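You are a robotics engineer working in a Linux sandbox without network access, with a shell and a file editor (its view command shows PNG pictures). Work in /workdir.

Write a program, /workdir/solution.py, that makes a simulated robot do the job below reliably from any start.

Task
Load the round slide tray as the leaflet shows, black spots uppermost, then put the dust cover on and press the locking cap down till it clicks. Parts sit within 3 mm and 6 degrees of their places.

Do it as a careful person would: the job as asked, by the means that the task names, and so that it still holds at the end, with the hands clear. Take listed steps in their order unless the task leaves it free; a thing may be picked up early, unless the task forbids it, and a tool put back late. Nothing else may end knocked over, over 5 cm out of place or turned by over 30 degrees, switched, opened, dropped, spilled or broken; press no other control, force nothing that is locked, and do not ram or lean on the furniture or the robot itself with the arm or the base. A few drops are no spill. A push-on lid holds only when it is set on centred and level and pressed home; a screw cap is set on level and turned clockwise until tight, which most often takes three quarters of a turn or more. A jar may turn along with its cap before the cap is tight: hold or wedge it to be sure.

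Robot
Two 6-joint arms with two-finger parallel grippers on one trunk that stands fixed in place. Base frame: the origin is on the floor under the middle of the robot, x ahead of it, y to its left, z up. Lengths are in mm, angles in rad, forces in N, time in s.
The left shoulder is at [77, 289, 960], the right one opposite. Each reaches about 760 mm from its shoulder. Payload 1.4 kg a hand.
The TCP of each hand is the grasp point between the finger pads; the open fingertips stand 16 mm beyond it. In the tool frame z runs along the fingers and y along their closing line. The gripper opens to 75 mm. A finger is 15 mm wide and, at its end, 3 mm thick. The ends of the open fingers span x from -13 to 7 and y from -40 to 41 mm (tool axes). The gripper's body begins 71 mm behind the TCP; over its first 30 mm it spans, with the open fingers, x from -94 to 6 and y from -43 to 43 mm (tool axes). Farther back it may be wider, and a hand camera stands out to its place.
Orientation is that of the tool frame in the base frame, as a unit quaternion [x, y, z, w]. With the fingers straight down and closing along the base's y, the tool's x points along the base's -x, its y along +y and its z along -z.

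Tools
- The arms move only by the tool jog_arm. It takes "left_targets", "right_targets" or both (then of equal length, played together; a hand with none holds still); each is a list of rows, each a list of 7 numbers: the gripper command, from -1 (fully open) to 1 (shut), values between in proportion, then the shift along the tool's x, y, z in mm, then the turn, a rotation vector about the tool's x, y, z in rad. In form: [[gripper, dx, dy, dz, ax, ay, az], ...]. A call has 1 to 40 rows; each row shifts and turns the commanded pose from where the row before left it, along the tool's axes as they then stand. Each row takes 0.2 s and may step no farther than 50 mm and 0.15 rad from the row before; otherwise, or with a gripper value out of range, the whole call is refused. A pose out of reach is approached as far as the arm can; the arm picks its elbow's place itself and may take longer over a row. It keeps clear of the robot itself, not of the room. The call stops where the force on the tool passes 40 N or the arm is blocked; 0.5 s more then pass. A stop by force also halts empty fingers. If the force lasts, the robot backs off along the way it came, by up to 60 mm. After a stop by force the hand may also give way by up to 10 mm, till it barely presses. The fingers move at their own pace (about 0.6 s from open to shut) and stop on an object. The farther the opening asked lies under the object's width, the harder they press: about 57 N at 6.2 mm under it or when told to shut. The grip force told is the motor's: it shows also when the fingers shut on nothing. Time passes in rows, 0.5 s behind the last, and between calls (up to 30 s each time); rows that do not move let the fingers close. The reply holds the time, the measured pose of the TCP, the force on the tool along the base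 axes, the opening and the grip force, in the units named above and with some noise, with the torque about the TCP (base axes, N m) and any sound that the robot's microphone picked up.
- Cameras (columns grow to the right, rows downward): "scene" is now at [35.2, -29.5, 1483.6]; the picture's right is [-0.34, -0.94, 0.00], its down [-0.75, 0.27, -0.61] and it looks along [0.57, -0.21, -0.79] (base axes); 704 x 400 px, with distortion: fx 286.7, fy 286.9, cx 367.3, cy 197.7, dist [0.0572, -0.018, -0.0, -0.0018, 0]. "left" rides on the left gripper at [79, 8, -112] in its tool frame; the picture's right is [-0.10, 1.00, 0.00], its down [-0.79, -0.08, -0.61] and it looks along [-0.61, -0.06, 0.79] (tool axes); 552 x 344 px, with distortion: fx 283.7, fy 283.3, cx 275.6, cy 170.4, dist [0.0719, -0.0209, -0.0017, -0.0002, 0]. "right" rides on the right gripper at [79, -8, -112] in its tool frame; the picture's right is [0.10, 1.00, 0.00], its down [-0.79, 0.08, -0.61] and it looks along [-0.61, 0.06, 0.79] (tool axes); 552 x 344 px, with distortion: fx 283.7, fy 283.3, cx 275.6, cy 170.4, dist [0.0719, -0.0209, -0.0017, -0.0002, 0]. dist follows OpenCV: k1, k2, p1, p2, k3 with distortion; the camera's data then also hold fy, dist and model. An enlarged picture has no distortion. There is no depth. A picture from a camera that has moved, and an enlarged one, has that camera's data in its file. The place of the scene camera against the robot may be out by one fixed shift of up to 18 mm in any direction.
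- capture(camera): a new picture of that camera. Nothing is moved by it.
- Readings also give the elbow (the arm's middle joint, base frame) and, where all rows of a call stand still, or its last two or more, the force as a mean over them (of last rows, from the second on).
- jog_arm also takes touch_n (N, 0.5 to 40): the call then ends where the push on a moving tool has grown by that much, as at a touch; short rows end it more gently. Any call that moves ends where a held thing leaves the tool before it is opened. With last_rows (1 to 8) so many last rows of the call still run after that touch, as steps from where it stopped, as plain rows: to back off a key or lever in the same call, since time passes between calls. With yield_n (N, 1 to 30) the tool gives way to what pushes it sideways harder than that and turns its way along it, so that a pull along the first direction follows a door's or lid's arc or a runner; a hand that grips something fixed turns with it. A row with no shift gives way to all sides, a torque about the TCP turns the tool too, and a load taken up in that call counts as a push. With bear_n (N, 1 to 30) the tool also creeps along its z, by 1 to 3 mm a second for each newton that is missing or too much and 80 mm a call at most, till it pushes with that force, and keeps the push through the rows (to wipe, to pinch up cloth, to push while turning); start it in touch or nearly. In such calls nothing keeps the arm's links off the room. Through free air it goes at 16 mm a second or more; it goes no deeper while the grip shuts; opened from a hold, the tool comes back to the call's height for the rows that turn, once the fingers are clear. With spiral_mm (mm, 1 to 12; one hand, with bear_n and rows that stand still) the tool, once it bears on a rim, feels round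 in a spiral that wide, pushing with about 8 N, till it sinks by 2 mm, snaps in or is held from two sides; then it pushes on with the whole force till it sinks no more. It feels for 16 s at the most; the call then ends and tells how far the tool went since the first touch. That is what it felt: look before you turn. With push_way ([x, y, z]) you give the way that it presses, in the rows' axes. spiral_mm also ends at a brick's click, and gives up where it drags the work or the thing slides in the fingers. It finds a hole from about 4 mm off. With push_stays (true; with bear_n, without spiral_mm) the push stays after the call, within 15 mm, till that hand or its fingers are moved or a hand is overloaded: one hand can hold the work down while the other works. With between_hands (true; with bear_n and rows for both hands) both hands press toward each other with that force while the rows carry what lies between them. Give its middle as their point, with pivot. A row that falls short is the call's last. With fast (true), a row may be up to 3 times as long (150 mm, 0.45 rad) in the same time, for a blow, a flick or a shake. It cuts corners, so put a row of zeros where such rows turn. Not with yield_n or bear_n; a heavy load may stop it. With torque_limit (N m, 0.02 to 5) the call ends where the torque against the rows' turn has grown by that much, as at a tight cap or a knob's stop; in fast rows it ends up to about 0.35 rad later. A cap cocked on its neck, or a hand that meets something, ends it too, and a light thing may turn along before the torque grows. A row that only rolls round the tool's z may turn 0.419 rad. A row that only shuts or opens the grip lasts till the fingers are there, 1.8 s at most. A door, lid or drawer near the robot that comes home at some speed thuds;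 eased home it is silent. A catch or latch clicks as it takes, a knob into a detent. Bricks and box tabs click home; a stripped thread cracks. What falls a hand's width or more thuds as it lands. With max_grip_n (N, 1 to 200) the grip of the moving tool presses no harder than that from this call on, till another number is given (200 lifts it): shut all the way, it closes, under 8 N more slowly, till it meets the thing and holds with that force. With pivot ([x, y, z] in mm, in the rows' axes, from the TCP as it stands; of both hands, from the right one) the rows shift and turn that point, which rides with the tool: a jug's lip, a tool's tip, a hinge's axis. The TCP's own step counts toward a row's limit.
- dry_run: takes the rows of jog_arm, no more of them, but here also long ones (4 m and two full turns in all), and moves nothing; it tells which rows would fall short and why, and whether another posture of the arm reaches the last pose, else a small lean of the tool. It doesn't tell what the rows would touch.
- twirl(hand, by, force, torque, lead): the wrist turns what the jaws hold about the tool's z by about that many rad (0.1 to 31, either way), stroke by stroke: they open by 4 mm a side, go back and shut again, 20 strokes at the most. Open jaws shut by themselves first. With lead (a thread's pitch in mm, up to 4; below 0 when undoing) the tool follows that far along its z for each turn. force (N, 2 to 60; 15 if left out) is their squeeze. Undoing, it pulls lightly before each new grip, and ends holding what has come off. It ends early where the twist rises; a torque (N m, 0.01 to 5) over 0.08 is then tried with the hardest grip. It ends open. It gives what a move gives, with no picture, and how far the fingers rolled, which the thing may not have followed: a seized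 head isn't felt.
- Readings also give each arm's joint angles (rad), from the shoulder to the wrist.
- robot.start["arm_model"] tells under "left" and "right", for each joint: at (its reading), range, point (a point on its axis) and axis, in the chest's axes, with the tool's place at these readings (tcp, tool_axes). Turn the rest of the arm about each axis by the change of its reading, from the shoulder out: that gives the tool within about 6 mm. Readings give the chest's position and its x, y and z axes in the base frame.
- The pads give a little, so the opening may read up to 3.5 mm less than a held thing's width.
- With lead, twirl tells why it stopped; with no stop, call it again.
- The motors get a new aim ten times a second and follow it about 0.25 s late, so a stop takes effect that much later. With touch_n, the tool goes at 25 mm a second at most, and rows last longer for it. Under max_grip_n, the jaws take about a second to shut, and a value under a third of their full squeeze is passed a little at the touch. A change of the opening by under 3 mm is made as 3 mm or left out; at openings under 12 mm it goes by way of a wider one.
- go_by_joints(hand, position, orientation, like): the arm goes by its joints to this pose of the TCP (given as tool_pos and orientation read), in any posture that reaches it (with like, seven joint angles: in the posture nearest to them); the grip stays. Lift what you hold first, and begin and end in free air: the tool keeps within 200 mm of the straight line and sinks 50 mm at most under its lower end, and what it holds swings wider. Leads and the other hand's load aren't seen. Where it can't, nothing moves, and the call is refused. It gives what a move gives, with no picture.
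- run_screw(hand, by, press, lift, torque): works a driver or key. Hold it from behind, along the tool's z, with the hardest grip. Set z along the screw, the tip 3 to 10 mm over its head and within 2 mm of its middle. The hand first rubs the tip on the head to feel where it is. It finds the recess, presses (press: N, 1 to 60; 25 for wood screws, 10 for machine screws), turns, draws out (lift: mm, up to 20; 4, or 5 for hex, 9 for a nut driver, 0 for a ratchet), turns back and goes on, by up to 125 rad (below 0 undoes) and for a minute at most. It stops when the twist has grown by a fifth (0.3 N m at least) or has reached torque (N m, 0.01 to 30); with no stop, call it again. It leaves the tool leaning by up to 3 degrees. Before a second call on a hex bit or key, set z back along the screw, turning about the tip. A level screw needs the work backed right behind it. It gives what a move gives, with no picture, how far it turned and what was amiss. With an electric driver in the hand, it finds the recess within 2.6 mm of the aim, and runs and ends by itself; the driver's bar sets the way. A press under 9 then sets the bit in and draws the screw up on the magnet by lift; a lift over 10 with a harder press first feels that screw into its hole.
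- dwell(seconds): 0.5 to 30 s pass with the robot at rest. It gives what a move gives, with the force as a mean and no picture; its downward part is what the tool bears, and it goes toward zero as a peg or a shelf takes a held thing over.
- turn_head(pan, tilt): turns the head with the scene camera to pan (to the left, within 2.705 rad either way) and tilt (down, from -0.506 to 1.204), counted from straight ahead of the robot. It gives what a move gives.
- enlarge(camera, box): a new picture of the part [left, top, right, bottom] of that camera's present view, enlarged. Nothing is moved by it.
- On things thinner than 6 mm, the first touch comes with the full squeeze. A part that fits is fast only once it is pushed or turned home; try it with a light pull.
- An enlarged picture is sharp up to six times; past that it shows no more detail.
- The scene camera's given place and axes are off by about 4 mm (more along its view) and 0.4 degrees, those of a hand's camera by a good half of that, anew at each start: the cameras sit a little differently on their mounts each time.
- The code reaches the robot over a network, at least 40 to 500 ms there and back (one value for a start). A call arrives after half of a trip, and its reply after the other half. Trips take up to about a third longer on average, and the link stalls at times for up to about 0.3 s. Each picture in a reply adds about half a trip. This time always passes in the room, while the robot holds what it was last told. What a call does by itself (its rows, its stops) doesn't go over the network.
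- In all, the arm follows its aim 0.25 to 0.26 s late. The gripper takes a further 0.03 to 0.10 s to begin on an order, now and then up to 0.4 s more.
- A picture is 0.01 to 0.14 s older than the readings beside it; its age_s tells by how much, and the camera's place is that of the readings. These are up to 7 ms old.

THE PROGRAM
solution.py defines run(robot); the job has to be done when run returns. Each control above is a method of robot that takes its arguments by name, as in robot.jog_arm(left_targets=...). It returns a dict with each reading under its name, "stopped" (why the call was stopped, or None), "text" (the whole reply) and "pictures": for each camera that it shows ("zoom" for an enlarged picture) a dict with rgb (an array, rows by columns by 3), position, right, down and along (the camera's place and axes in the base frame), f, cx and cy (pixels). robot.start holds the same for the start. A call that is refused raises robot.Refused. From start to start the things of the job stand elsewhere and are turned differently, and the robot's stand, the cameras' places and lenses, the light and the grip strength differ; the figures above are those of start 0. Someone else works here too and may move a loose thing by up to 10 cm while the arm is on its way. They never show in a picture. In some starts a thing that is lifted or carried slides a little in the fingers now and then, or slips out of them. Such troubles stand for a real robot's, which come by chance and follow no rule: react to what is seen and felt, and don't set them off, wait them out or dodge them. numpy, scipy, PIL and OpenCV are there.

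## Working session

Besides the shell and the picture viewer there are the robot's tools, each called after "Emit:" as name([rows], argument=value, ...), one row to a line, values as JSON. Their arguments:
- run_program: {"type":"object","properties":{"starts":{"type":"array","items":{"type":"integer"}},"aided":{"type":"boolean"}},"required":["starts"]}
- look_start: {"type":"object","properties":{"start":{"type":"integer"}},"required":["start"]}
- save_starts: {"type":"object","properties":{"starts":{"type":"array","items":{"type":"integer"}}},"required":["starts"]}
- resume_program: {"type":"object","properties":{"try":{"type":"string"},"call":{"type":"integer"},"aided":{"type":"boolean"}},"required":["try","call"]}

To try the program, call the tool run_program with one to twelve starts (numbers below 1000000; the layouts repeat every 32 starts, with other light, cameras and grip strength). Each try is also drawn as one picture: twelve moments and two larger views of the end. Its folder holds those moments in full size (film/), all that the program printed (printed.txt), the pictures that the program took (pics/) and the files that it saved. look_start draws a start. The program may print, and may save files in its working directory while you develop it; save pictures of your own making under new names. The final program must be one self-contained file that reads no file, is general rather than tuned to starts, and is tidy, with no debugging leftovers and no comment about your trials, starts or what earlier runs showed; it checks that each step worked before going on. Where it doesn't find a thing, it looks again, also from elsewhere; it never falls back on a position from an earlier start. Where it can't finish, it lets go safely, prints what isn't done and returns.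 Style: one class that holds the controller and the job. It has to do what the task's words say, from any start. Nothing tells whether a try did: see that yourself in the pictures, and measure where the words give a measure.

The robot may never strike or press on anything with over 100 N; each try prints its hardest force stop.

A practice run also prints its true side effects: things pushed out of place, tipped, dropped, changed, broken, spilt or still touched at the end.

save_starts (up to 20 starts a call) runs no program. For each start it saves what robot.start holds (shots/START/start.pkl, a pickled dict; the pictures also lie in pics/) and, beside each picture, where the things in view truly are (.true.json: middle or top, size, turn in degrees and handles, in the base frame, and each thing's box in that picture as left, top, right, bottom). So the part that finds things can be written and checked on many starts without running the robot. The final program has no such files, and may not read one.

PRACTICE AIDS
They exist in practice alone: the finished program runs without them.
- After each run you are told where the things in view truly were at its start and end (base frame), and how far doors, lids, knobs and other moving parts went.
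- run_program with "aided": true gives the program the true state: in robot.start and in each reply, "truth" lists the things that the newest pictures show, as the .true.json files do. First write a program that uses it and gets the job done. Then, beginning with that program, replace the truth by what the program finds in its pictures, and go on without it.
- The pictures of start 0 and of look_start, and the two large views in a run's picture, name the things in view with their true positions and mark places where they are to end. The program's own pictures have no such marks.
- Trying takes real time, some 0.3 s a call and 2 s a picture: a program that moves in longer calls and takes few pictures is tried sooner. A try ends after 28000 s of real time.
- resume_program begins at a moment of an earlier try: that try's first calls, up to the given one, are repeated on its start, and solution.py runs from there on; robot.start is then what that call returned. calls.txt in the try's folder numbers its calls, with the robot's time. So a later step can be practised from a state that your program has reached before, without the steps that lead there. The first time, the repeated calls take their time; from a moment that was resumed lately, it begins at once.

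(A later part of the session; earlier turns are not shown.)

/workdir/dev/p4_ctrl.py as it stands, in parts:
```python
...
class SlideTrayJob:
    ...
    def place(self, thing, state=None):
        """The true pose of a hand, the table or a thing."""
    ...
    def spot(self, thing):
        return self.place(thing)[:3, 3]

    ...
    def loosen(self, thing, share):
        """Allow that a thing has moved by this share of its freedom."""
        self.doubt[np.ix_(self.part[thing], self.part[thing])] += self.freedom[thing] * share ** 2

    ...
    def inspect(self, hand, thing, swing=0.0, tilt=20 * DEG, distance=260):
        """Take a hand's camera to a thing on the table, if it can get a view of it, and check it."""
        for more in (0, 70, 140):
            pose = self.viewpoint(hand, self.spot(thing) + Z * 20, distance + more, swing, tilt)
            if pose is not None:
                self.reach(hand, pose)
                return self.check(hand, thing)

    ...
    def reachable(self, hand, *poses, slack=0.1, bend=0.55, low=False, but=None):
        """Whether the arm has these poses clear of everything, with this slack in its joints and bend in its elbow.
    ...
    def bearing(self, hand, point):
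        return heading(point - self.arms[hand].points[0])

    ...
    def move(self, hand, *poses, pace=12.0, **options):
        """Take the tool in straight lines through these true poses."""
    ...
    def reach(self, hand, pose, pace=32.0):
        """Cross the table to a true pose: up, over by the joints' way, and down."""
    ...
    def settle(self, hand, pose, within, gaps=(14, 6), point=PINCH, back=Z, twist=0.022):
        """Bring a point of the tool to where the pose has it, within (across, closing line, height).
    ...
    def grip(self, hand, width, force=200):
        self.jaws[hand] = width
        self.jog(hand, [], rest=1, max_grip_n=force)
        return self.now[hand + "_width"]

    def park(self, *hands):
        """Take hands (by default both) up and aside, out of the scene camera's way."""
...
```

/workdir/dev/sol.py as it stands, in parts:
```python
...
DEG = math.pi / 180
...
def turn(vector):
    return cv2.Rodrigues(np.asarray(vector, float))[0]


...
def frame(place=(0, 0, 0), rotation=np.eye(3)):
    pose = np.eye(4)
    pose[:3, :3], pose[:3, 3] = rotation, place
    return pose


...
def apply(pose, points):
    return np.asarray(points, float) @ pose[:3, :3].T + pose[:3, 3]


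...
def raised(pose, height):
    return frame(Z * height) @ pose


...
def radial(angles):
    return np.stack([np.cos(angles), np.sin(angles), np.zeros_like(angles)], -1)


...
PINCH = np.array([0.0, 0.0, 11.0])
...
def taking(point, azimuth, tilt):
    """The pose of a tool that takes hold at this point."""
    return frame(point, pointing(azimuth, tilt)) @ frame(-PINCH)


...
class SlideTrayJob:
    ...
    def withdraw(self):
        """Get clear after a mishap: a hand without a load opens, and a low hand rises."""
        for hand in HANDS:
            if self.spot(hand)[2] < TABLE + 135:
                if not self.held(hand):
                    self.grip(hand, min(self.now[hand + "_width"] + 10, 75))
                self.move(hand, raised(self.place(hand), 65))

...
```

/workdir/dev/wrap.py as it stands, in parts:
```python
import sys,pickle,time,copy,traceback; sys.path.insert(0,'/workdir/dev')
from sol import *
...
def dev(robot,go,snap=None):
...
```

Emit:
run_program(starts=[198,230,262,294,192,224,256,288])

```text
start 198: the program ran to its end; ended at 206 s after 109 calls; force stops 0; side effects: none; picture: runs/064_start198/film.png
truly, at the start (base frame, mm): round slide tray middle [620.0, -76.0, 784.0], turned -60.0 degrees; blue slide middle [453.0, 91.0, 771.0], turned -50.0 degrees; yellow slide middle [383.0, 174.0, 771.0], turned -50.0 degrees; red slide middle [499.0, 36.0, 771.0], turned -50.0 degrees; white slide middle [336.0, 229.0, 771.0], turned -50.0 degrees; green slide middle [406.0, 146.0, 771.0], turned -50.0 degrees; orange slide middle [476.0, 64.0, 771.0], turned -50.0 degrees; purple slide middle [360.0, 201.0, 771.0], turned -50.0 degrees; pink slide middle [429.0, 119.0, 771.0], turned -50.0 degrees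; dust cover middle [795.0, -302.0, 757.0], turned 2.0 degrees; locking cap middle [538.0, -207.0, 750.0], turned -89.0 degrees; slide sorter middle [418.0, 133.0, 751.0], turned -50.0 degrees; slide leaflet middle [555.0, 335.0, 873.0], turned -42.0 degrees
truly, at the end (base frame, mm): round slide tray middle [620.0, -76.0, 784.0], turned -60.0 degrees; blue slide middle [453.0, 91.0, 771.0], turned -50.0 degrees; yellow slide middle [383.0, 174.0, 771.0], turned -50.0 degrees; red slide middle [499.0, 36.0, 771.0], turned -50.0 degrees; white slide middle [336.0, 229.0, 771.0], turned -50.0 degrees; green slide middle [406.0, 146.0, 771.0], turned -50.0 degrees; orange slide middle [476.0, 64.0, 771.0], turned -50.0 degrees; purple slide middle [360.0, 201.0, 771.0], turned -50.0 degrees; pink slide middle [429.0, 119.0, 771.0], turned -50.0 degrees; dust cover middle [686.0, -302.0, 757.0], turned 2.0 degrees; locking cap middle [538.0, -207.0, 750.0], turned -89.0 degrees; blue ticket pad middle [136.0, 532.0, 758.0], turned -45.0 degrees; box leaflet middle [149.0, 750.0, 873.0], turned 135.0 degrees; ribbed board middle [14.0, 530.0, 747.0], turned -45.0 degrees; slide leaflet middle [555.0, 335.0, 873.0], turned -42.0 degrees

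start 230: the program ran to its end; ended at 186 s after 105 calls; force stops 0; side effects: none; picture: runs/064_start230/film.png
truly, at the start (base frame, mm): round slide tray middle [620.0, -76.0, 784.0], turned -60.0 degrees; blue slide middle [453.0, 91.0, 771.0], turned -50.0 degrees; yellow slide middle [383.0, 174.0, 771.0], turned -50.0 degrees; red slide middle [499.0, 36.0, 771.0], turned -50.0 degrees; white slide middle [336.0, 229.0, 771.0], turned -50.0 degrees; green slide middle [406.0, 146.0, 771.0], turned -50.0 degrees; orange slide middle [476.0, 64.0, 771.0], turned -50.0 degrees; purple slide middle [360.0, 201.0, 771.0], turned -50.0 degrees; pink slide middle [429.0, 119.0, 771.0], turned -50.0 degrees; dust cover middle [795.0, -302.0, 757.0], turned 2.0 degrees; locking cap middle [538.0, -207.0, 750.0], turned -89.0 degrees; slide sorter middle [418.0, 133.0, 751.0], turned -50.0 degrees; slide leaflet middle [555.0, 335.0, 873.0], turned -42.0 degrees
truly, at the end (base frame, mm): round slide tray middle [620.0, -76.0, 784.0], turned -60.0 degrees; blue slide middle [453.0, 91.0, 771.0], turned -50.0 degrees; yellow slide middle [383.0, 174.0, 771.0], turned -50.0 degrees; red slide middle [499.0, 36.0, 771.0], turned -50.0 degrees; white slide middle [336.0, 229.0, 771.0], turned -50.0 degrees; green slide middle [406.0, 146.0, 771.0], turned -50.0 degrees; orange slide middle [476.0, 64.0, 771.0], turned -50.0 degrees; purple slide middle [360.0, 201.0, 771.0], turned -50.0 degrees; pink slide middle [429.0, 119.0, 771.0], turned -50.0 degrees; dust cover middle [693.0, -302.0, 757.0], turned 23.0 degrees; locking cap middle [538.0, -207.0, 750.0], turned -89.0 degrees; blue ticket pad middle [136.0, 532.0, 758.0],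 turned -45.0 degrees; box leaflet middle [149.0, 750.0, 873.0], turned 135.0 degrees; ribbed board middle [14.0, 530.0, 747.0], turned -45.0 degrees; slide leaflet middle [555.0, 335.0, 873.0], turned -42.0 degrees

start 262: the program ran to its end; ended at 108 s after 53 calls; force stops 0; side effects: none; picture: runs/064_start262/film.png
truly, at the start (base frame, mm): round slide tray middle [620.0, -76.0, 784.0], turned -60.0 degrees; blue slide middle [453.0, 91.0, 771.0], turned -50.0 degrees; yellow slide middle [383.0, 174.0, 771.0], turned -50.0 degrees; red slide middle [499.0, 36.0, 771.0], turned -50.0 degrees; white slide middle [336.0, 229.0, 771.0], turned -50.0 degrees; green slide middle [406.0, 146.0, 771.0], turned -50.0 degrees; orange slide middle [476.0, 64.0, 771.0], turned -50.0 degrees; purple slide middle [360.0, 201.0, 771.0], turned -50.0 degrees; pink slide middle [429.0, 119.0, 771.0], turned -50.0 degrees; dust cover middle [795.0, -302.0, 757.0], turned 2.0 degrees; locking cap middle [538.0, -207.0, 750.0], turned -89.0 degrees; slide sorter middle [418.0, 133.0, 751.0], turned -50.0 degrees; slide leaflet middle [555.0, 335.0, 873.0], turned -42.0 degrees
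truly, at the end (base frame, mm): round slide tray middle [620.0, -76.0, 784.0], turned -60.0 degrees; blue slide middle [453.0, 91.0, 771.0], turned -50.0 degrees; yellow slide middle [383.0, 174.0, 771.0], turned -50.0 degrees; red slide middle [499.0, 36.0, 771.0], turned -50.0 degrees; white slide middle [336.0, 229.0, 771.0], turned -50.0 degrees; green slide middle [406.0, 146.0, 771.0], turned -50.0 degrees; orange slide middle [476.0, 64.0, 771.0], turned -50.0 degrees; purple slide middle [360.0, 201.0, 771.0], turned -50.0 degrees; pink slide middle [429.0, 119.0, 771.0], turned -50.0 degrees; dust cover middle [692.0, -300.0, 757.0], turned 24.0 degrees; locking cap middle [538.0, -207.0, 750.0], turned -89.0 degrees; blue ticket pad middle [136.0, 532.0, 758.0], turned -45.0 degrees; box leaflet middle [149.0, 750.0, 873.0], turned 135.0 degrees; ribbed board middle [14.0, 530.0, 747.0], turned -45.0 degrees; slide leaflet middle [555.0, 335.0, 873.0], turned -42.0 degrees

start 294: the program ran to its end; ended at 129 s after 74 calls; force stops 0; side effects: none; picture: runs/064_start294/film.png
truly, at the start (base frame, mm): round slide tray middle [620.0, -76.0, 784.0], turned -60.0 degrees; blue slide middle [453.0, 91.0, 771.0], turned -50.0 degrees; yellow slide middle [383.0, 174.0, 771.0], turned -50.0 degrees; red slide middle [499.0, 36.0, 771.0], turned -50.0 degrees; white slide middle [336.0, 229.0, 771.0], turned -50.0 degrees; green slide middle [406.0, 146.0, 771.0], turned -50.0 degrees; orange slide middle [476.0, 64.0, 771.0], turned -50.0 degrees; purple slide middle [360.0, 201.0, 771.0], turned -50.0 degrees; pink slide middle [429.0, 119.0, 771.0], turned -50.0 degrees; dust cover middle [795.0, -302.0, 757.0],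 turned 2.0 degrees; locking cap middle [538.0, -207.0, 750.0], turned -89.0 degrees; slide sorter middle [418.0, 133.0, 751.0], turned -50.0 degrees; slide leaflet middle [555.0, 335.0, 873.0], turned -42.0 degrees
truly, at the end (base frame, mm): round slide tray middle [620.0, -76.0, 784.0], turned -60.0 degrees; blue slide middle [453.0, 91.0, 771.0], turned -50.0 degrees; yellow slide middle [383.0, 174.0, 771.0], turned -50.0 degrees; red slide middle [499.0, 36.0, 771.0], turned -50.0 degrees; white slide middle [336.0, 229.0, 771.0], turned -50.0 degrees; green slide middle [406.0, 146.0, 771.0], turned -50.0 degrees; orange slide middle [476.0, 64.0, 771.0], turned -50.0 degrees; purple slide middle [360.0, 201.0, 771.0], turned -50.0 degrees; pink slide middle [429.0, 119.0, 771.0], turned -50.0 degrees; dust cover middle [836.0, -301.0, 757.0], turned 19.0 degrees; locking cap middle [538.0, -207.0, 750.0], turned -89.0 degrees; blue ticket pad middle [136.0, 532.0, 758.0], turned -45.0 degrees; box leaflet middle [149.0, 750.0, 873.0], turned 135.0 degrees; ribbed board middle [14.0, 530.0, 747.0], turned -45.0 degrees; slide leaflet middle [555.0, 335.0, 873.0], turned -42.0 degrees

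start 192: the program ran to its end; ended at 146 s after 84 calls; force stops 0; side effects: none; picture: runs/064_start192/film.png
truly, at the start (base frame, mm): round slide tray middle [635.0, -96.0, 784.0], turned -56.0 degrees; blue slide middle [429.0, 7.0, 771.0], turned -60.0 degrees; yellow slide middle [375.0, 101.0, 771.0], turned -60.0 degrees; red slide middle [465.0, -55.0, 771.0], turned -60.0 degrees; white slide middle [339.0, 163.0, 771.0], turned -60.0 degrees; green slide middle [393.0, 69.0, 771.0], turned -60.0 degrees; orange slide middle [447.0, -24.0, 771.0], turned -60.0 degrees; purple slide middle [357.0, 132.0, 771.0], turned -60.0 degrees; pink slide middle [411.0, 38.0, 771.0], turned -60.0 degrees; dust cover middle [799.0, -282.0, 757.0], turned 28.0 degrees; locking cap middle [533.0, -191.0, 750.0], turned 95.0 degrees; slide sorter middle [402.0, 54.0, 751.0], turned -60.0 degrees; slide leaflet middle [570.0, 330.0, 873.0], turned -51.0 degrees; front cover middle [145.0, 470.0, 756.0], turned -45.0 degrees
truly, at the end (base frame, mm): round slide tray middle [635.0, -96.0, 784.0], turned -56.0 degrees; blue slide middle [429.0, 7.0, 771.0], turned -60.0 degrees; yellow slide middle [375.0, 101.0, 771.0], turned -60.0 degrees; red slide middle [465.0, -55.0, 771.0], turned -60.0 degrees; white slide middle [339.0, 163.0, 771.0], turned -60.0 degrees; green slide middle [393.0, 69.0, 771.0], turned -60.0 degrees; orange slide middle [447.0, -24.0, 771.0], turned -60.0 degrees; purple slide middle [357.0, 132.0, 771.0], turned -60.0 degrees; pink slide middle [411.0, 38.0, 771.0], turned -60.0 degrees; dust cover middle [799.0, -282.0, 757.0], turned 28.0 degrees; locking cap middle [533.0, -191.0, 750.0], turned 95.0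 degrees; blue ticket pad middle [206.0, 532.0, 758.0], turned -45.0 degrees; front cover middle [145.0, 470.0, 756.0], turned -45.0 degrees; ribbed board middle [85.0, 530.0, 747.0], turned -45.0 degrees; box leaflet middle [220.0, 750.0, 873.0], turned 135.0 degrees

start 224: the program ran to its end; ended at 68 s after 34 calls; force stops 0; side effects: none; picture: runs/064_start224/film.png
truly, at the start (base frame, mm): round slide tray middle [635.0, -96.0, 784.0], turned -56.0 degrees; blue slide middle [429.0, 7.0, 771.0], turned -60.0 degrees; yellow slide middle [375.0, 101.0, 771.0], turned -60.0 degrees; red slide middle [465.0, -55.0, 771.0], turned -60.0 degrees; white slide middle [339.0, 163.0, 771.0], turned -60.0 degrees; green slide middle [393.0, 69.0, 771.0], turned -60.0 degrees; orange slide middle [447.0, -24.0, 771.0], turned -60.0 degrees; purple slide middle [357.0, 132.0, 771.0], turned -60.0 degrees; pink slide middle [411.0, 38.0, 771.0], turned -60.0 degrees; dust cover middle [799.0, -282.0, 757.0], turned 28.0 degrees; locking cap middle [533.0, -191.0, 750.0], turned 95.0 degrees; slide sorter middle [402.0, 54.0, 751.0], turned -60.0 degrees; slide leaflet middle [570.0, 330.0, 873.0], turned -51.0 degrees
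truly, at the end (base frame, mm): round slide tray middle [635.0, -96.0, 784.0], turned -56.0 degrees; blue slide middle [429.0, 7.0, 771.0], turned -60.0 degrees; yellow slide middle [375.0, 101.0, 771.0], turned -60.0 degrees; red slide middle [465.0, -55.0, 771.0], turned -60.0 degrees; white slide middle [339.0, 163.0, 771.0], turned -60.0 degrees; green slide middle [393.0, 69.0, 771.0], turned -60.0 degrees; orange slide middle [447.0, -24.0, 771.0], turned -60.0 degrees; purple slide middle [357.0, 132.0, 771.0], turned -60.0 degrees; pink slide middle [411.0, 38.0, 771.0], turned -60.0 degrees; dust cover middle [799.0, -282.0, 757.0], turned 28.0 degrees; locking cap middle [533.0, -191.0, 750.0], turned 95.0 degrees; blue ticket pad middle [206.0, 532.0, 758.0], turned -45.0 degrees; front cover middle [145.0, 470.0, 756.0], turned -45.0 degrees; ribbed board middle [85.0, 530.0, 747.0], turned -45.0 degrees; box leaflet middle [220.0, 750.0, 873.0], turned 135.0 degrees; yellow ticket pad middle [-37.0, 529.0, 758.0], turned -45.0 degrees

start 256: the program ran to its end; ended at 106 s after 63 calls; force stops 0; side effects: none; picture: runs/064_start256/film.png
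truly, at the start (base frame, mm): round slide tray middle [635.0, -96.0, 784.0], turned -56.0 degrees; blue slide middle [429.0, 7.0, 771.0], turned -60.0 degrees; yellow slide middle [375.0, 101.0, 771.0], turned -60.0 degrees; red slide middle [465.0, -55.0, 771.0], turned -60.0 degrees; white slide middle [339.0, 163.0, 771.0], turned -60.0 degrees; green slide middle [393.0, 69.0, 771.0], turned -60.0 degrees; orange slide middle [447.0, -24.0, 771.0], turned -60.0 degrees; purple slide middle [357.0, 132.0, 771.0], turned -60.0 degrees; pink slide middle [411.0, 38.0, 771.0], turned -60.0 degrees; dust cover middle [799.0, -282.0, 757.0], turned 28.0 degrees; locking cap middle [533.0, -191.0, 750.0], turned 95.0 degrees; slide sorter middle [402.0, 54.0, 751.0], turned -60.0 degrees; slide leaflet middle [570.0, 330.0, 873.0], turned -51.0 degrees; front cover middle [145.0, 470.0, 756.0], turned -45.0 degrees
truly, at the end (base frame, mm): round slide tray middle [694.0, -114.0, 784.0], turned -54.0 degrees; blue slide middle [429.0, 7.0, 771.0], turned -60.0 degrees; yellow slide middle [375.0, 101.0, 771.0], turned -60.0 degrees; red slide middle [465.0, -55.0, 771.0], turned -60.0 degrees; white slide middle [339.0, 163.0, 771.0], turned -60.0 degrees; green slide middle [393.0, 69.0, 771.0], turned -60.0 degrees; orange slide middle [447.0, -24.0, 771.0], turned -60.0 degrees; purple slide middle [357.0, 132.0, 771.0], turned -60.0 degrees; pink slide middle [411.0, 38.0, 771.0], turned -60.0 degrees; dust cover middle [703.0, -336.0, 757.0], turned 27.0 degrees; locking cap middle [533.0, -191.0, 750.0], turned 95.0 degrees; blue ticket pad middle [206.0, 532.0, 758.0], turned -45.0 degrees; front cover middle [145.0, 470.0, 756.0], turned -45.0 degrees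; ribbed board middle [85.0, 530.0, 747.0], turned -45.0 degrees; box leaflet middle [220.0, 750.0, 873.0], turned 135.0 degrees

start 288: the program ran to its end; ended at 60 s after 34 calls; force stops 0; side effects: none; picture: runs/064_start288/film.png
truly, at the start (base frame, mm): round slide tray middle [635.0, -96.0, 784.0], turned -56.0 degrees; blue slide middle [429.0, 7.0, 771.0], turned -60.0 degrees; yellow slide middle [375.0, 101.0, 771.0], turned -60.0 degrees; red slide middle [465.0, -55.0, 771.0], turned -60.0 degrees; white slide middle [339.0, 163.0, 771.0], turned -60.0 degrees; green slide middle [393.0, 69.0, 771.0], turned -60.0 degrees; orange slide middle [447.0, -24.0, 771.0], turned -60.0 degrees; purple slide middle [357.0, 132.0, 771.0], turned -60.0 degrees; pink slide middle [411.0, 38.0, 771.0], turned -60.0 degrees; dust cover middle [799.0, -282.0, 757.0], turned 28.0 degrees; locking cap middle [533.0, -191.0, 750.0], turned 95.0 degrees; slide sorter middle [402.0, 54.0, 751.0], turned -60.0 degrees; slide leaflet middle [570.0, 330.0, 873.0], turned -51.0 degrees; front cover middle [145.0, 470.0, 756.0], turned -45.0 degrees; blue ticket pad middle [206.0, 532.0, 758.0], turned -45.0 degrees
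truly, at the end (base frame, mm): round slide tray middle [635.0, -96.0, 784.0], turned -56.0 degrees; blue slide middle [429.0, 7.0, 771.0], turned -60.0 degrees; yellow slide middle [375.0, 101.0, 771.0], turned -60.0 degrees; red slide middle [465.0, -55.0, 771.0], turned -60.0 degrees; white slide middle [339.0, 163.0, 771.0], turned -60.0 degrees; green slide middle [393.0, 69.0, 771.0], turned -60.0 degrees; orange slide middle [447.0, -24.0, 771.0], turned -60.0 degrees; purple slide middle [357.0, 132.0, 771.0], turned -60.0 degrees; pink slide middle [411.0, 38.0, 771.0], turned -60.0 degrees; dust cover middle [799.0, -282.0, 757.0], turned 28.0 degrees; locking cap middle [533.0, -191.0, 750.0], turned 95.0 degrees; blue ticket pad middle [206.0, 532.0, 758.0], turned -45.0 degrees; front cover middle [145.0, 470.0, 756.0], turned -45.0 degrees; ribbed board middle [85.0, 530.0, 747.0], turned -45.0 degrees; box leaflet middle [220.0, 750.0, 873.0], turned 135.0 degrees
```

```bash
cd /workdir && for d in runs/064_*; do echo "== $d"; awk '/MARK cover/{f=1} f' $d/trace.txt | grep "drag\|gripped\|MISHAP\|TEXT\|settle 0\|Error" | cut -c1-110; done
```

```text
== runs/064_start192
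[34] t=64.8 MISHAP the cover is not where it was
[44] t=80.4 MISHAP the cover is not where it was
[54] t=95.9 MISHAP the cover is not where it was
[64] t=111.5 MISHAP the cover is not where it was
[74] t=127.3 MISHAP the cover is not where it was
== runs/064_start198
[34] t=71.9 drag right cover 65.0 [-2.  0. 35.] 734.77 [-110.     1.8   -0. ]
    settle 0 [ 4.4  0.5 16.2] [-0.1 -2.   0.1]
    settle 0 [-0.6 -0.2  4. ] [0.1 0.3 0.1]
    settle 0 [-2.5 -0.2 -3.3] [-0.1  1.   0.1]
    settle 0 [-1.8  0.  -3.9] [0.1 0.4 0.1]
[42] t=85.8 gripped cover 31.0
[42] t=85.8 MISHAP the right hand missed the cover
[54] t=106.7 drag right cover 65.0 [ 0.  0. 35.] 735.21 [-110.     1.9   -0. ]
    settle 0 [2.8 0.  8.9] [ 0.  -0.9  0.1]
    settle 0 [ 1.1 -0.3 -0. ] [ 0.1  0.5 -0.3]
[61] t=119.4 gripped cover 31.0
[61] t=119.4 MISHAP the right hand missed the cover
[73] t=140.2 drag right cover 65.0 [-2.  0. 35.] 736.17 [-110.     1.9   -0. ]
    settle 0 [2.  1.2 5.4] [-0.2 -0.3 -0.1]
    settle 0 [-1.   0.6  0.7] [-0.1  0.1 -0.1]
[79] t=151.9 gripped cover 31.0
[79] t=151.9 MISHAP the right hand missed the cover
[91] t=172.3 drag right cover 65.0 [-2.  0. 35.] 737.44 [-110.     2.1   -0. ]
    settle 0 [0.7 0.  1.7] [-0.  -0.2 -0.3]
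[96] t=182.8 gripped cover 40.9
[97] t=183.9 gripped cover 40.9
== runs/064_start224
== runs/064_start230
[34] t=67.3 drag right cover 66.0 [-2.  0. 37.] 738.01 [-110.     1.2   -0. ]
    settle 0 [-0.1 -0.8  1. ] [-0.2 -0.2  0.2]
[39] t=76.8 gripped cover 31.0
[39] t=76.8 MISHAP the right hand missed the cover
[51] t=96.1 drag right cover 66.0 [-2.  0. 37.] 738.82 [-110.     1.3   -0. ]
    settle 0 [ 2.8 -0.1 13.3] [ 0.2 -1.3 -0. ]
    settle 0 [-1.7  0.1 -1.1] [0.2 0.5 0. ]
[57] t=106.8 gripped cover 31.0
[57] t=106.8 MISHAP the right hand missed the cover
[69] t=126.0 drag right cover 66.0 [-2.  0. 37.] 739.23 [-110.     1.2   -0. ]
    settle 0 [-0.5 -0.1  0.9] [ 0.1 -0.  -0. ]
[74] t=135.6 gripped cover 31.0
[74] t=135.6 MISHAP the right hand missed the cover
[86] t=154.9 drag right cover 66.0 [-2.  0. 37.] 739.55 [-110.     1.3   -0. ]
    settle 0 [0.8 0.1 6.1] [ 0.1 -0.4 -0. ]
    settle 0 [ 0.7  0.3 -0.3] [ 0.1  0.3 -0. ]
[92] t=165.4 gripped cover 40.8
[93] t=166.3 gripped cover 40.8
== runs/064_start256
[45] t=79.5 drag right cover 65.0 [-2.  -0.1 35. ] 744.3 [-93.8 -57.4  -0. ]
    settle 0 [ 0.1 -0.6  0.2] [ 0.1  0.  -0. ]
[50] t=88.3 gripped cover 38.0
[51] t=89.1 gripped cover 38.0
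== runs/064_start262
[34] t=73.2 drag right cover 65.0 [-2.  0. 35.] 736.72 [-110.     1.5   -0. ]
    settle 0 [ 0.7 -0.7  5.2] [ 0.  -0.3  0.1]
    settle 0 [ 0.8 -0.6 -0.6] [ 0.  -0.   0.1]
[40] t=85.2 gripped cover 37.8
[41] t=86.3 gripped cover 37.8
== runs/064_start288
== runs/064_start294
[34] t=59.8 drag right cover 65.0 [ 0.  0. 35.] 737.53 [-110.     1.3   -0. ]
    settle 0 [ 5.8 -1.1 19.3] [ 0.1 -2.   0.3]
    settle 0 [-4.2 -1.  -3.6] [-0.3  1.4  0. ]
    settle 0 [ 0.2 -1.4  2.1] [-0.3  0.3  0. ]
    settle 0 [-0.5 -0.9 -0.1] [ 0.2 -0.1  0.2]
[42] t=71.4 gripped cover 31.1
[42] t=71.4 MISHAP the right hand missed the cover
[54] t=88.6 drag right cover 65.0 [-2.  0. 35.] 738.56 [-110.     1.3   -0. ]
    settle 0 [0.5 1.  3.4] [ 0.1 -0.4  0.1]
    settle 0 [2.8 0.3 5.5] [ 0.1 -0.4  0.1]
    settle 0 [-2.5  1.8 -8. ] [-0.2  0.7 -0. ]
    settle 0 [-0.  -0.8 -0.5] [-0.2 -0.1 -0. ]
[62] t=99.9 gripped cover 31.1
[62] t=99.9 MISHAP the right hand missed the cover
```

```bash
cd /workdir && ls runs/052_start54/*cover*.pkl && cat > solution.py <<'E'
import sys,glob; sys.path.insert(0,'/workdir/dev')
from wrap import *
def go(j):
    h='right'; j.verbose=False; j.park('left')
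    j.inspect(h,'cover',0,30*DEG); sign=-1
    for tilt,roll,depth in ((0,0,9),(0,0,18),(12,0,14),(25,0,16),(25,0,40),(45,0,20),(45,0,50),(-20,0,16),(25,90,18),(50,90,22)):
        s=j.spot('cover'); az=j.bearing(h,s); u=radial(np.array(az))
        pose=taking(s-55*u+Z*29,az,tilt*DEG)@frame(PINCH)@frame(rotation=turn(Z*roll*DEG))@frame(-PINCH)
        ok=j.reachable(h,pose,bend=0.3,low=True)
        if not ok: print('VAR',tilt,roll,depth,ok); continue
        try:
            j.grip(h,0); j.reach(h,raised(pose,30))
            j.settle(h,pose,(3,3,2),(12,))
            def rep(t): return f"{t} {apply(j.place(h),PINCH)-apply(pose,PINCH)} {j.now[h+'_wrist_force']} {math.acos(-j.place(h)[2,2])/DEG:.0f}"
            j.move(h,raised(pose,-depth),pace=8); a=rep('down')
            j.move(h,frame(sign*25*u)@raised(pose,-depth),pace=6); b=rep('pull')
            j.move(h,raised(j.place(h),60)); j.loosen('cover',1); j.inspect(h,'cover',0,30*DEG)
            m=(j.spot('cover')-s)@u
            print('VAR',tilt,roll,depth,a,b,'MOVED',round(m,1),'of',sign*25)
            if abs(m)>8: sign=-sign
        except InterruptedError as e: print('VAR',tilt,roll,depth,e); j.withdraw()
def run(robot): dev(robot,go,sorted(glob.glob('/workdir/runs/052_start54/snap_*_cover.pkl'))[0])
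E
```

```text
runs/052_start54/snap_314_cover.pkl
```

```bash
cd /workdir; cat solution.py; ls dev; md5sum dev/final_a.py; wc dev/final_a.py; diff dev/p4_ctrl.bak9 dev/p4_ctrl.py; diff dev/p5_job.bak9 dev/p5_job.py
```

```text
import sys,glob; sys.path.insert(0,'/workdir/dev')
from wrap import *
def go(j):
    h='right'; j.verbose=False; j.park('left')
    j.inspect(h,'cover',0,30*DEG); sign=-1
    for tilt,roll,depth in ((0,0,9),(0,0,18),(12,0,14),(25,0,16),(25,0,40),(45,0,20),(45,0,50),(-20,0,16),(25,90,18),(50,90,22)):
        s=j.spot('cover'); az=j.bearing(h,s); u=radial(np.array(az))
        pose=taking(s-55*u+Z*29,az,tilt*DEG)@frame(PINCH)@frame(rotation=turn(Z*roll*DEG))@frame(-PINCH)
        ok=j.reachable(h,pose,bend=0.3,low=True)
        if not ok: print('VAR',tilt,roll,depth,ok); continue
        try:
            j.grip(h,0); j.reach(h,raised(pose,30))
            j.settle(h,pose,(3,3,2),(12,))
            def rep(t): return f"{t} {apply(j.place(h),PINCH)-apply(pose,PINCH)} {j.now[h+'_wrist_force']} {math.acos(-j.place(h)[2,2])/DEG:.0f}"
            j.move(h,raised(pose,-depth),pace=8); a=rep('down')
            j.move(h,frame(sign*25*u)@raised(pose,-depth),pace=6); b=rep('pull')
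            j.move(h,raised(j.place(h),60)); j.loosen('cover',1); j.inspect(h,'cover',0,30*DEG)
            m=(j.spot('cover')-s)@u
            print('VAR',tilt,roll,depth,a,b,'MOVED',round(m,1),'of',sign*25)
            if abs(m)>8: sign=-sign
        except InterruptedError as e: print('VAR',tilt,roll,depth,e); j.withdraw()
def run(robot): dev(robot,go,sorted(glob.glob('/workdir/runs/052_start54/snap_*_cover.pkl'))[0])
__pycache__
bak7
base.py
build.sh
cal5.pkl
data.py
e1.py
e2.py
e3.py
e4.py
ed8.py
ed9.py
ed_tidy.py
final.py
final_a.py
final_v1.py
full.py
gen.py
gen2.py
kin.py
mont.py
mp.py
old
p1_geom.py
p2_models.py
p3_arm.py
p4_ctrl.bak9
p4_ctrl.py
p5_job.bak9
p5_job.py
redo.py
reg.py
regs.py
sag.pkl
show.py
sm.sh
sol.py
sol_v1.py
sub.py
t1.py
t10.py
t11.py
t12.py
t13.py
t14.py
t15.py
t16.py
t17.py
t18.py
t19.py
t2.py
t20.py
t21.py
t22.py
t23.py
t24.py
t25.py
t26.py
t27.py
t28.py
t29.py
t3.py
t30.py
t31.py
t32.py
t33.py
t34.py
t35.py
t36.py
t37.py
t38.py
t39.py
t4.py
t40.py
t41.py
t42.py
t43.py
t5.py
t50.py
t51.py
t52.py
t53.py
t6.py
t7.py
t8.py
t9.py
unused.py
vis.py
wrap.py
x1.py
x2.py
x3.py
y1.py
y2.py
ba87ab349a4f22740da4548fa9f97018  dev/final_a.py
 1740 11114 90224 dev/final_a.py
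36c36,37
< # tilt in degrees, height, how far short of its middle, least bend of the elbow.
---
> # tilt in degrees, height, how far short of its middle, least bend of the elbow. A flatter grip reaches
> # farther, but must be higher to keep the camera off the table; a short one may squeeze the thing away.
38,39c39,40
< FLAT_GRIPS = {"cover": ((50, 29, 0, 0.7), (55, 29, 0, 0.6), (60, 31, 0, 0.5), (63, 33, 0, 0.45), (66, 36, 0, 0.36),
<                         (66, 36, 5, 0.36), (66, 36, 10, 0.36), (66, 36, 15, 0.34)),
---
> FLAT_GRIPS = {"cover": ((50, 29, -4, 0.7), (55, 29, -4, 0.6), (60, 29, -4, 0.5), (62, 30, -4, 0.45), (64, 33, -4, 0.42),
>                         (64, 33, -2, 0.4), (64, 33, 0, 0.38), (65, 35, 0, 0.36), (65, 35, 2, 0.36), (66, 37, 2, 0.36)),
15,19c15,20
<         read = self.grip(hand, 0) if arrived else 0.0
<         self.trace("gripped", thing, read)
<         if not max(width - 5, 0.8) < read < 1.1 * width + 2.5:
<             self.astray.add(thing if self.carrier[thing] == "table" else self.carrier[thing])
<             raise InterruptedError(f"the {hand} hand missed the {name_of(thing)}")
---
>         for opening in (width - 9, 0) if width > 20 else (0,):  # so that a miss hardly shifts a wide thing
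>             read = self.grip(hand, opening) if arrived else 0.0
>             self.trace("gripped", thing, read)
>             if not max(width - 5, 0.8) < read < 1.1 * width + 2.5:
>                 self.astray.add(thing if self.carrier[thing] == "table" else self.carrier[thing])
>                 raise InterruptedError(f"the {hand} hand missed the {name_of(thing)}")
122c123
<         """A hand, its flat grasp on a thing, the width there, and the first of these ways that is free; or None."""
---
>         """A hand, its flat grasp on a thing, and the first of these ways that is free; or None."""
132c133
<                         return hand, grasp, WIDTHS[handle] - short / 2, way
---
>                         return hand, grasp, way
143,144c144,145
<             grasp, width, way = plan[1:]
<             self.trace("drag", hand, thing, math.acos(-grasp[2, 2]) / DEG, width, way)
---
>             grasp, way = plan[1:]
>             self.trace("drag", hand, thing, math.acos(-grasp[2, 2]) / DEG, apply(grasp, PINCH) - self.spot(handle), self.distance(hand, thing), way)
146c147
<             self.close_on(hand, handle, grasp, width, (6 if handle == "cover" else 2.5, 2, 2))
---
>             self.close_on(hand, handle, grasp, WIDTHS[handle], (3, 2, 2))
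```

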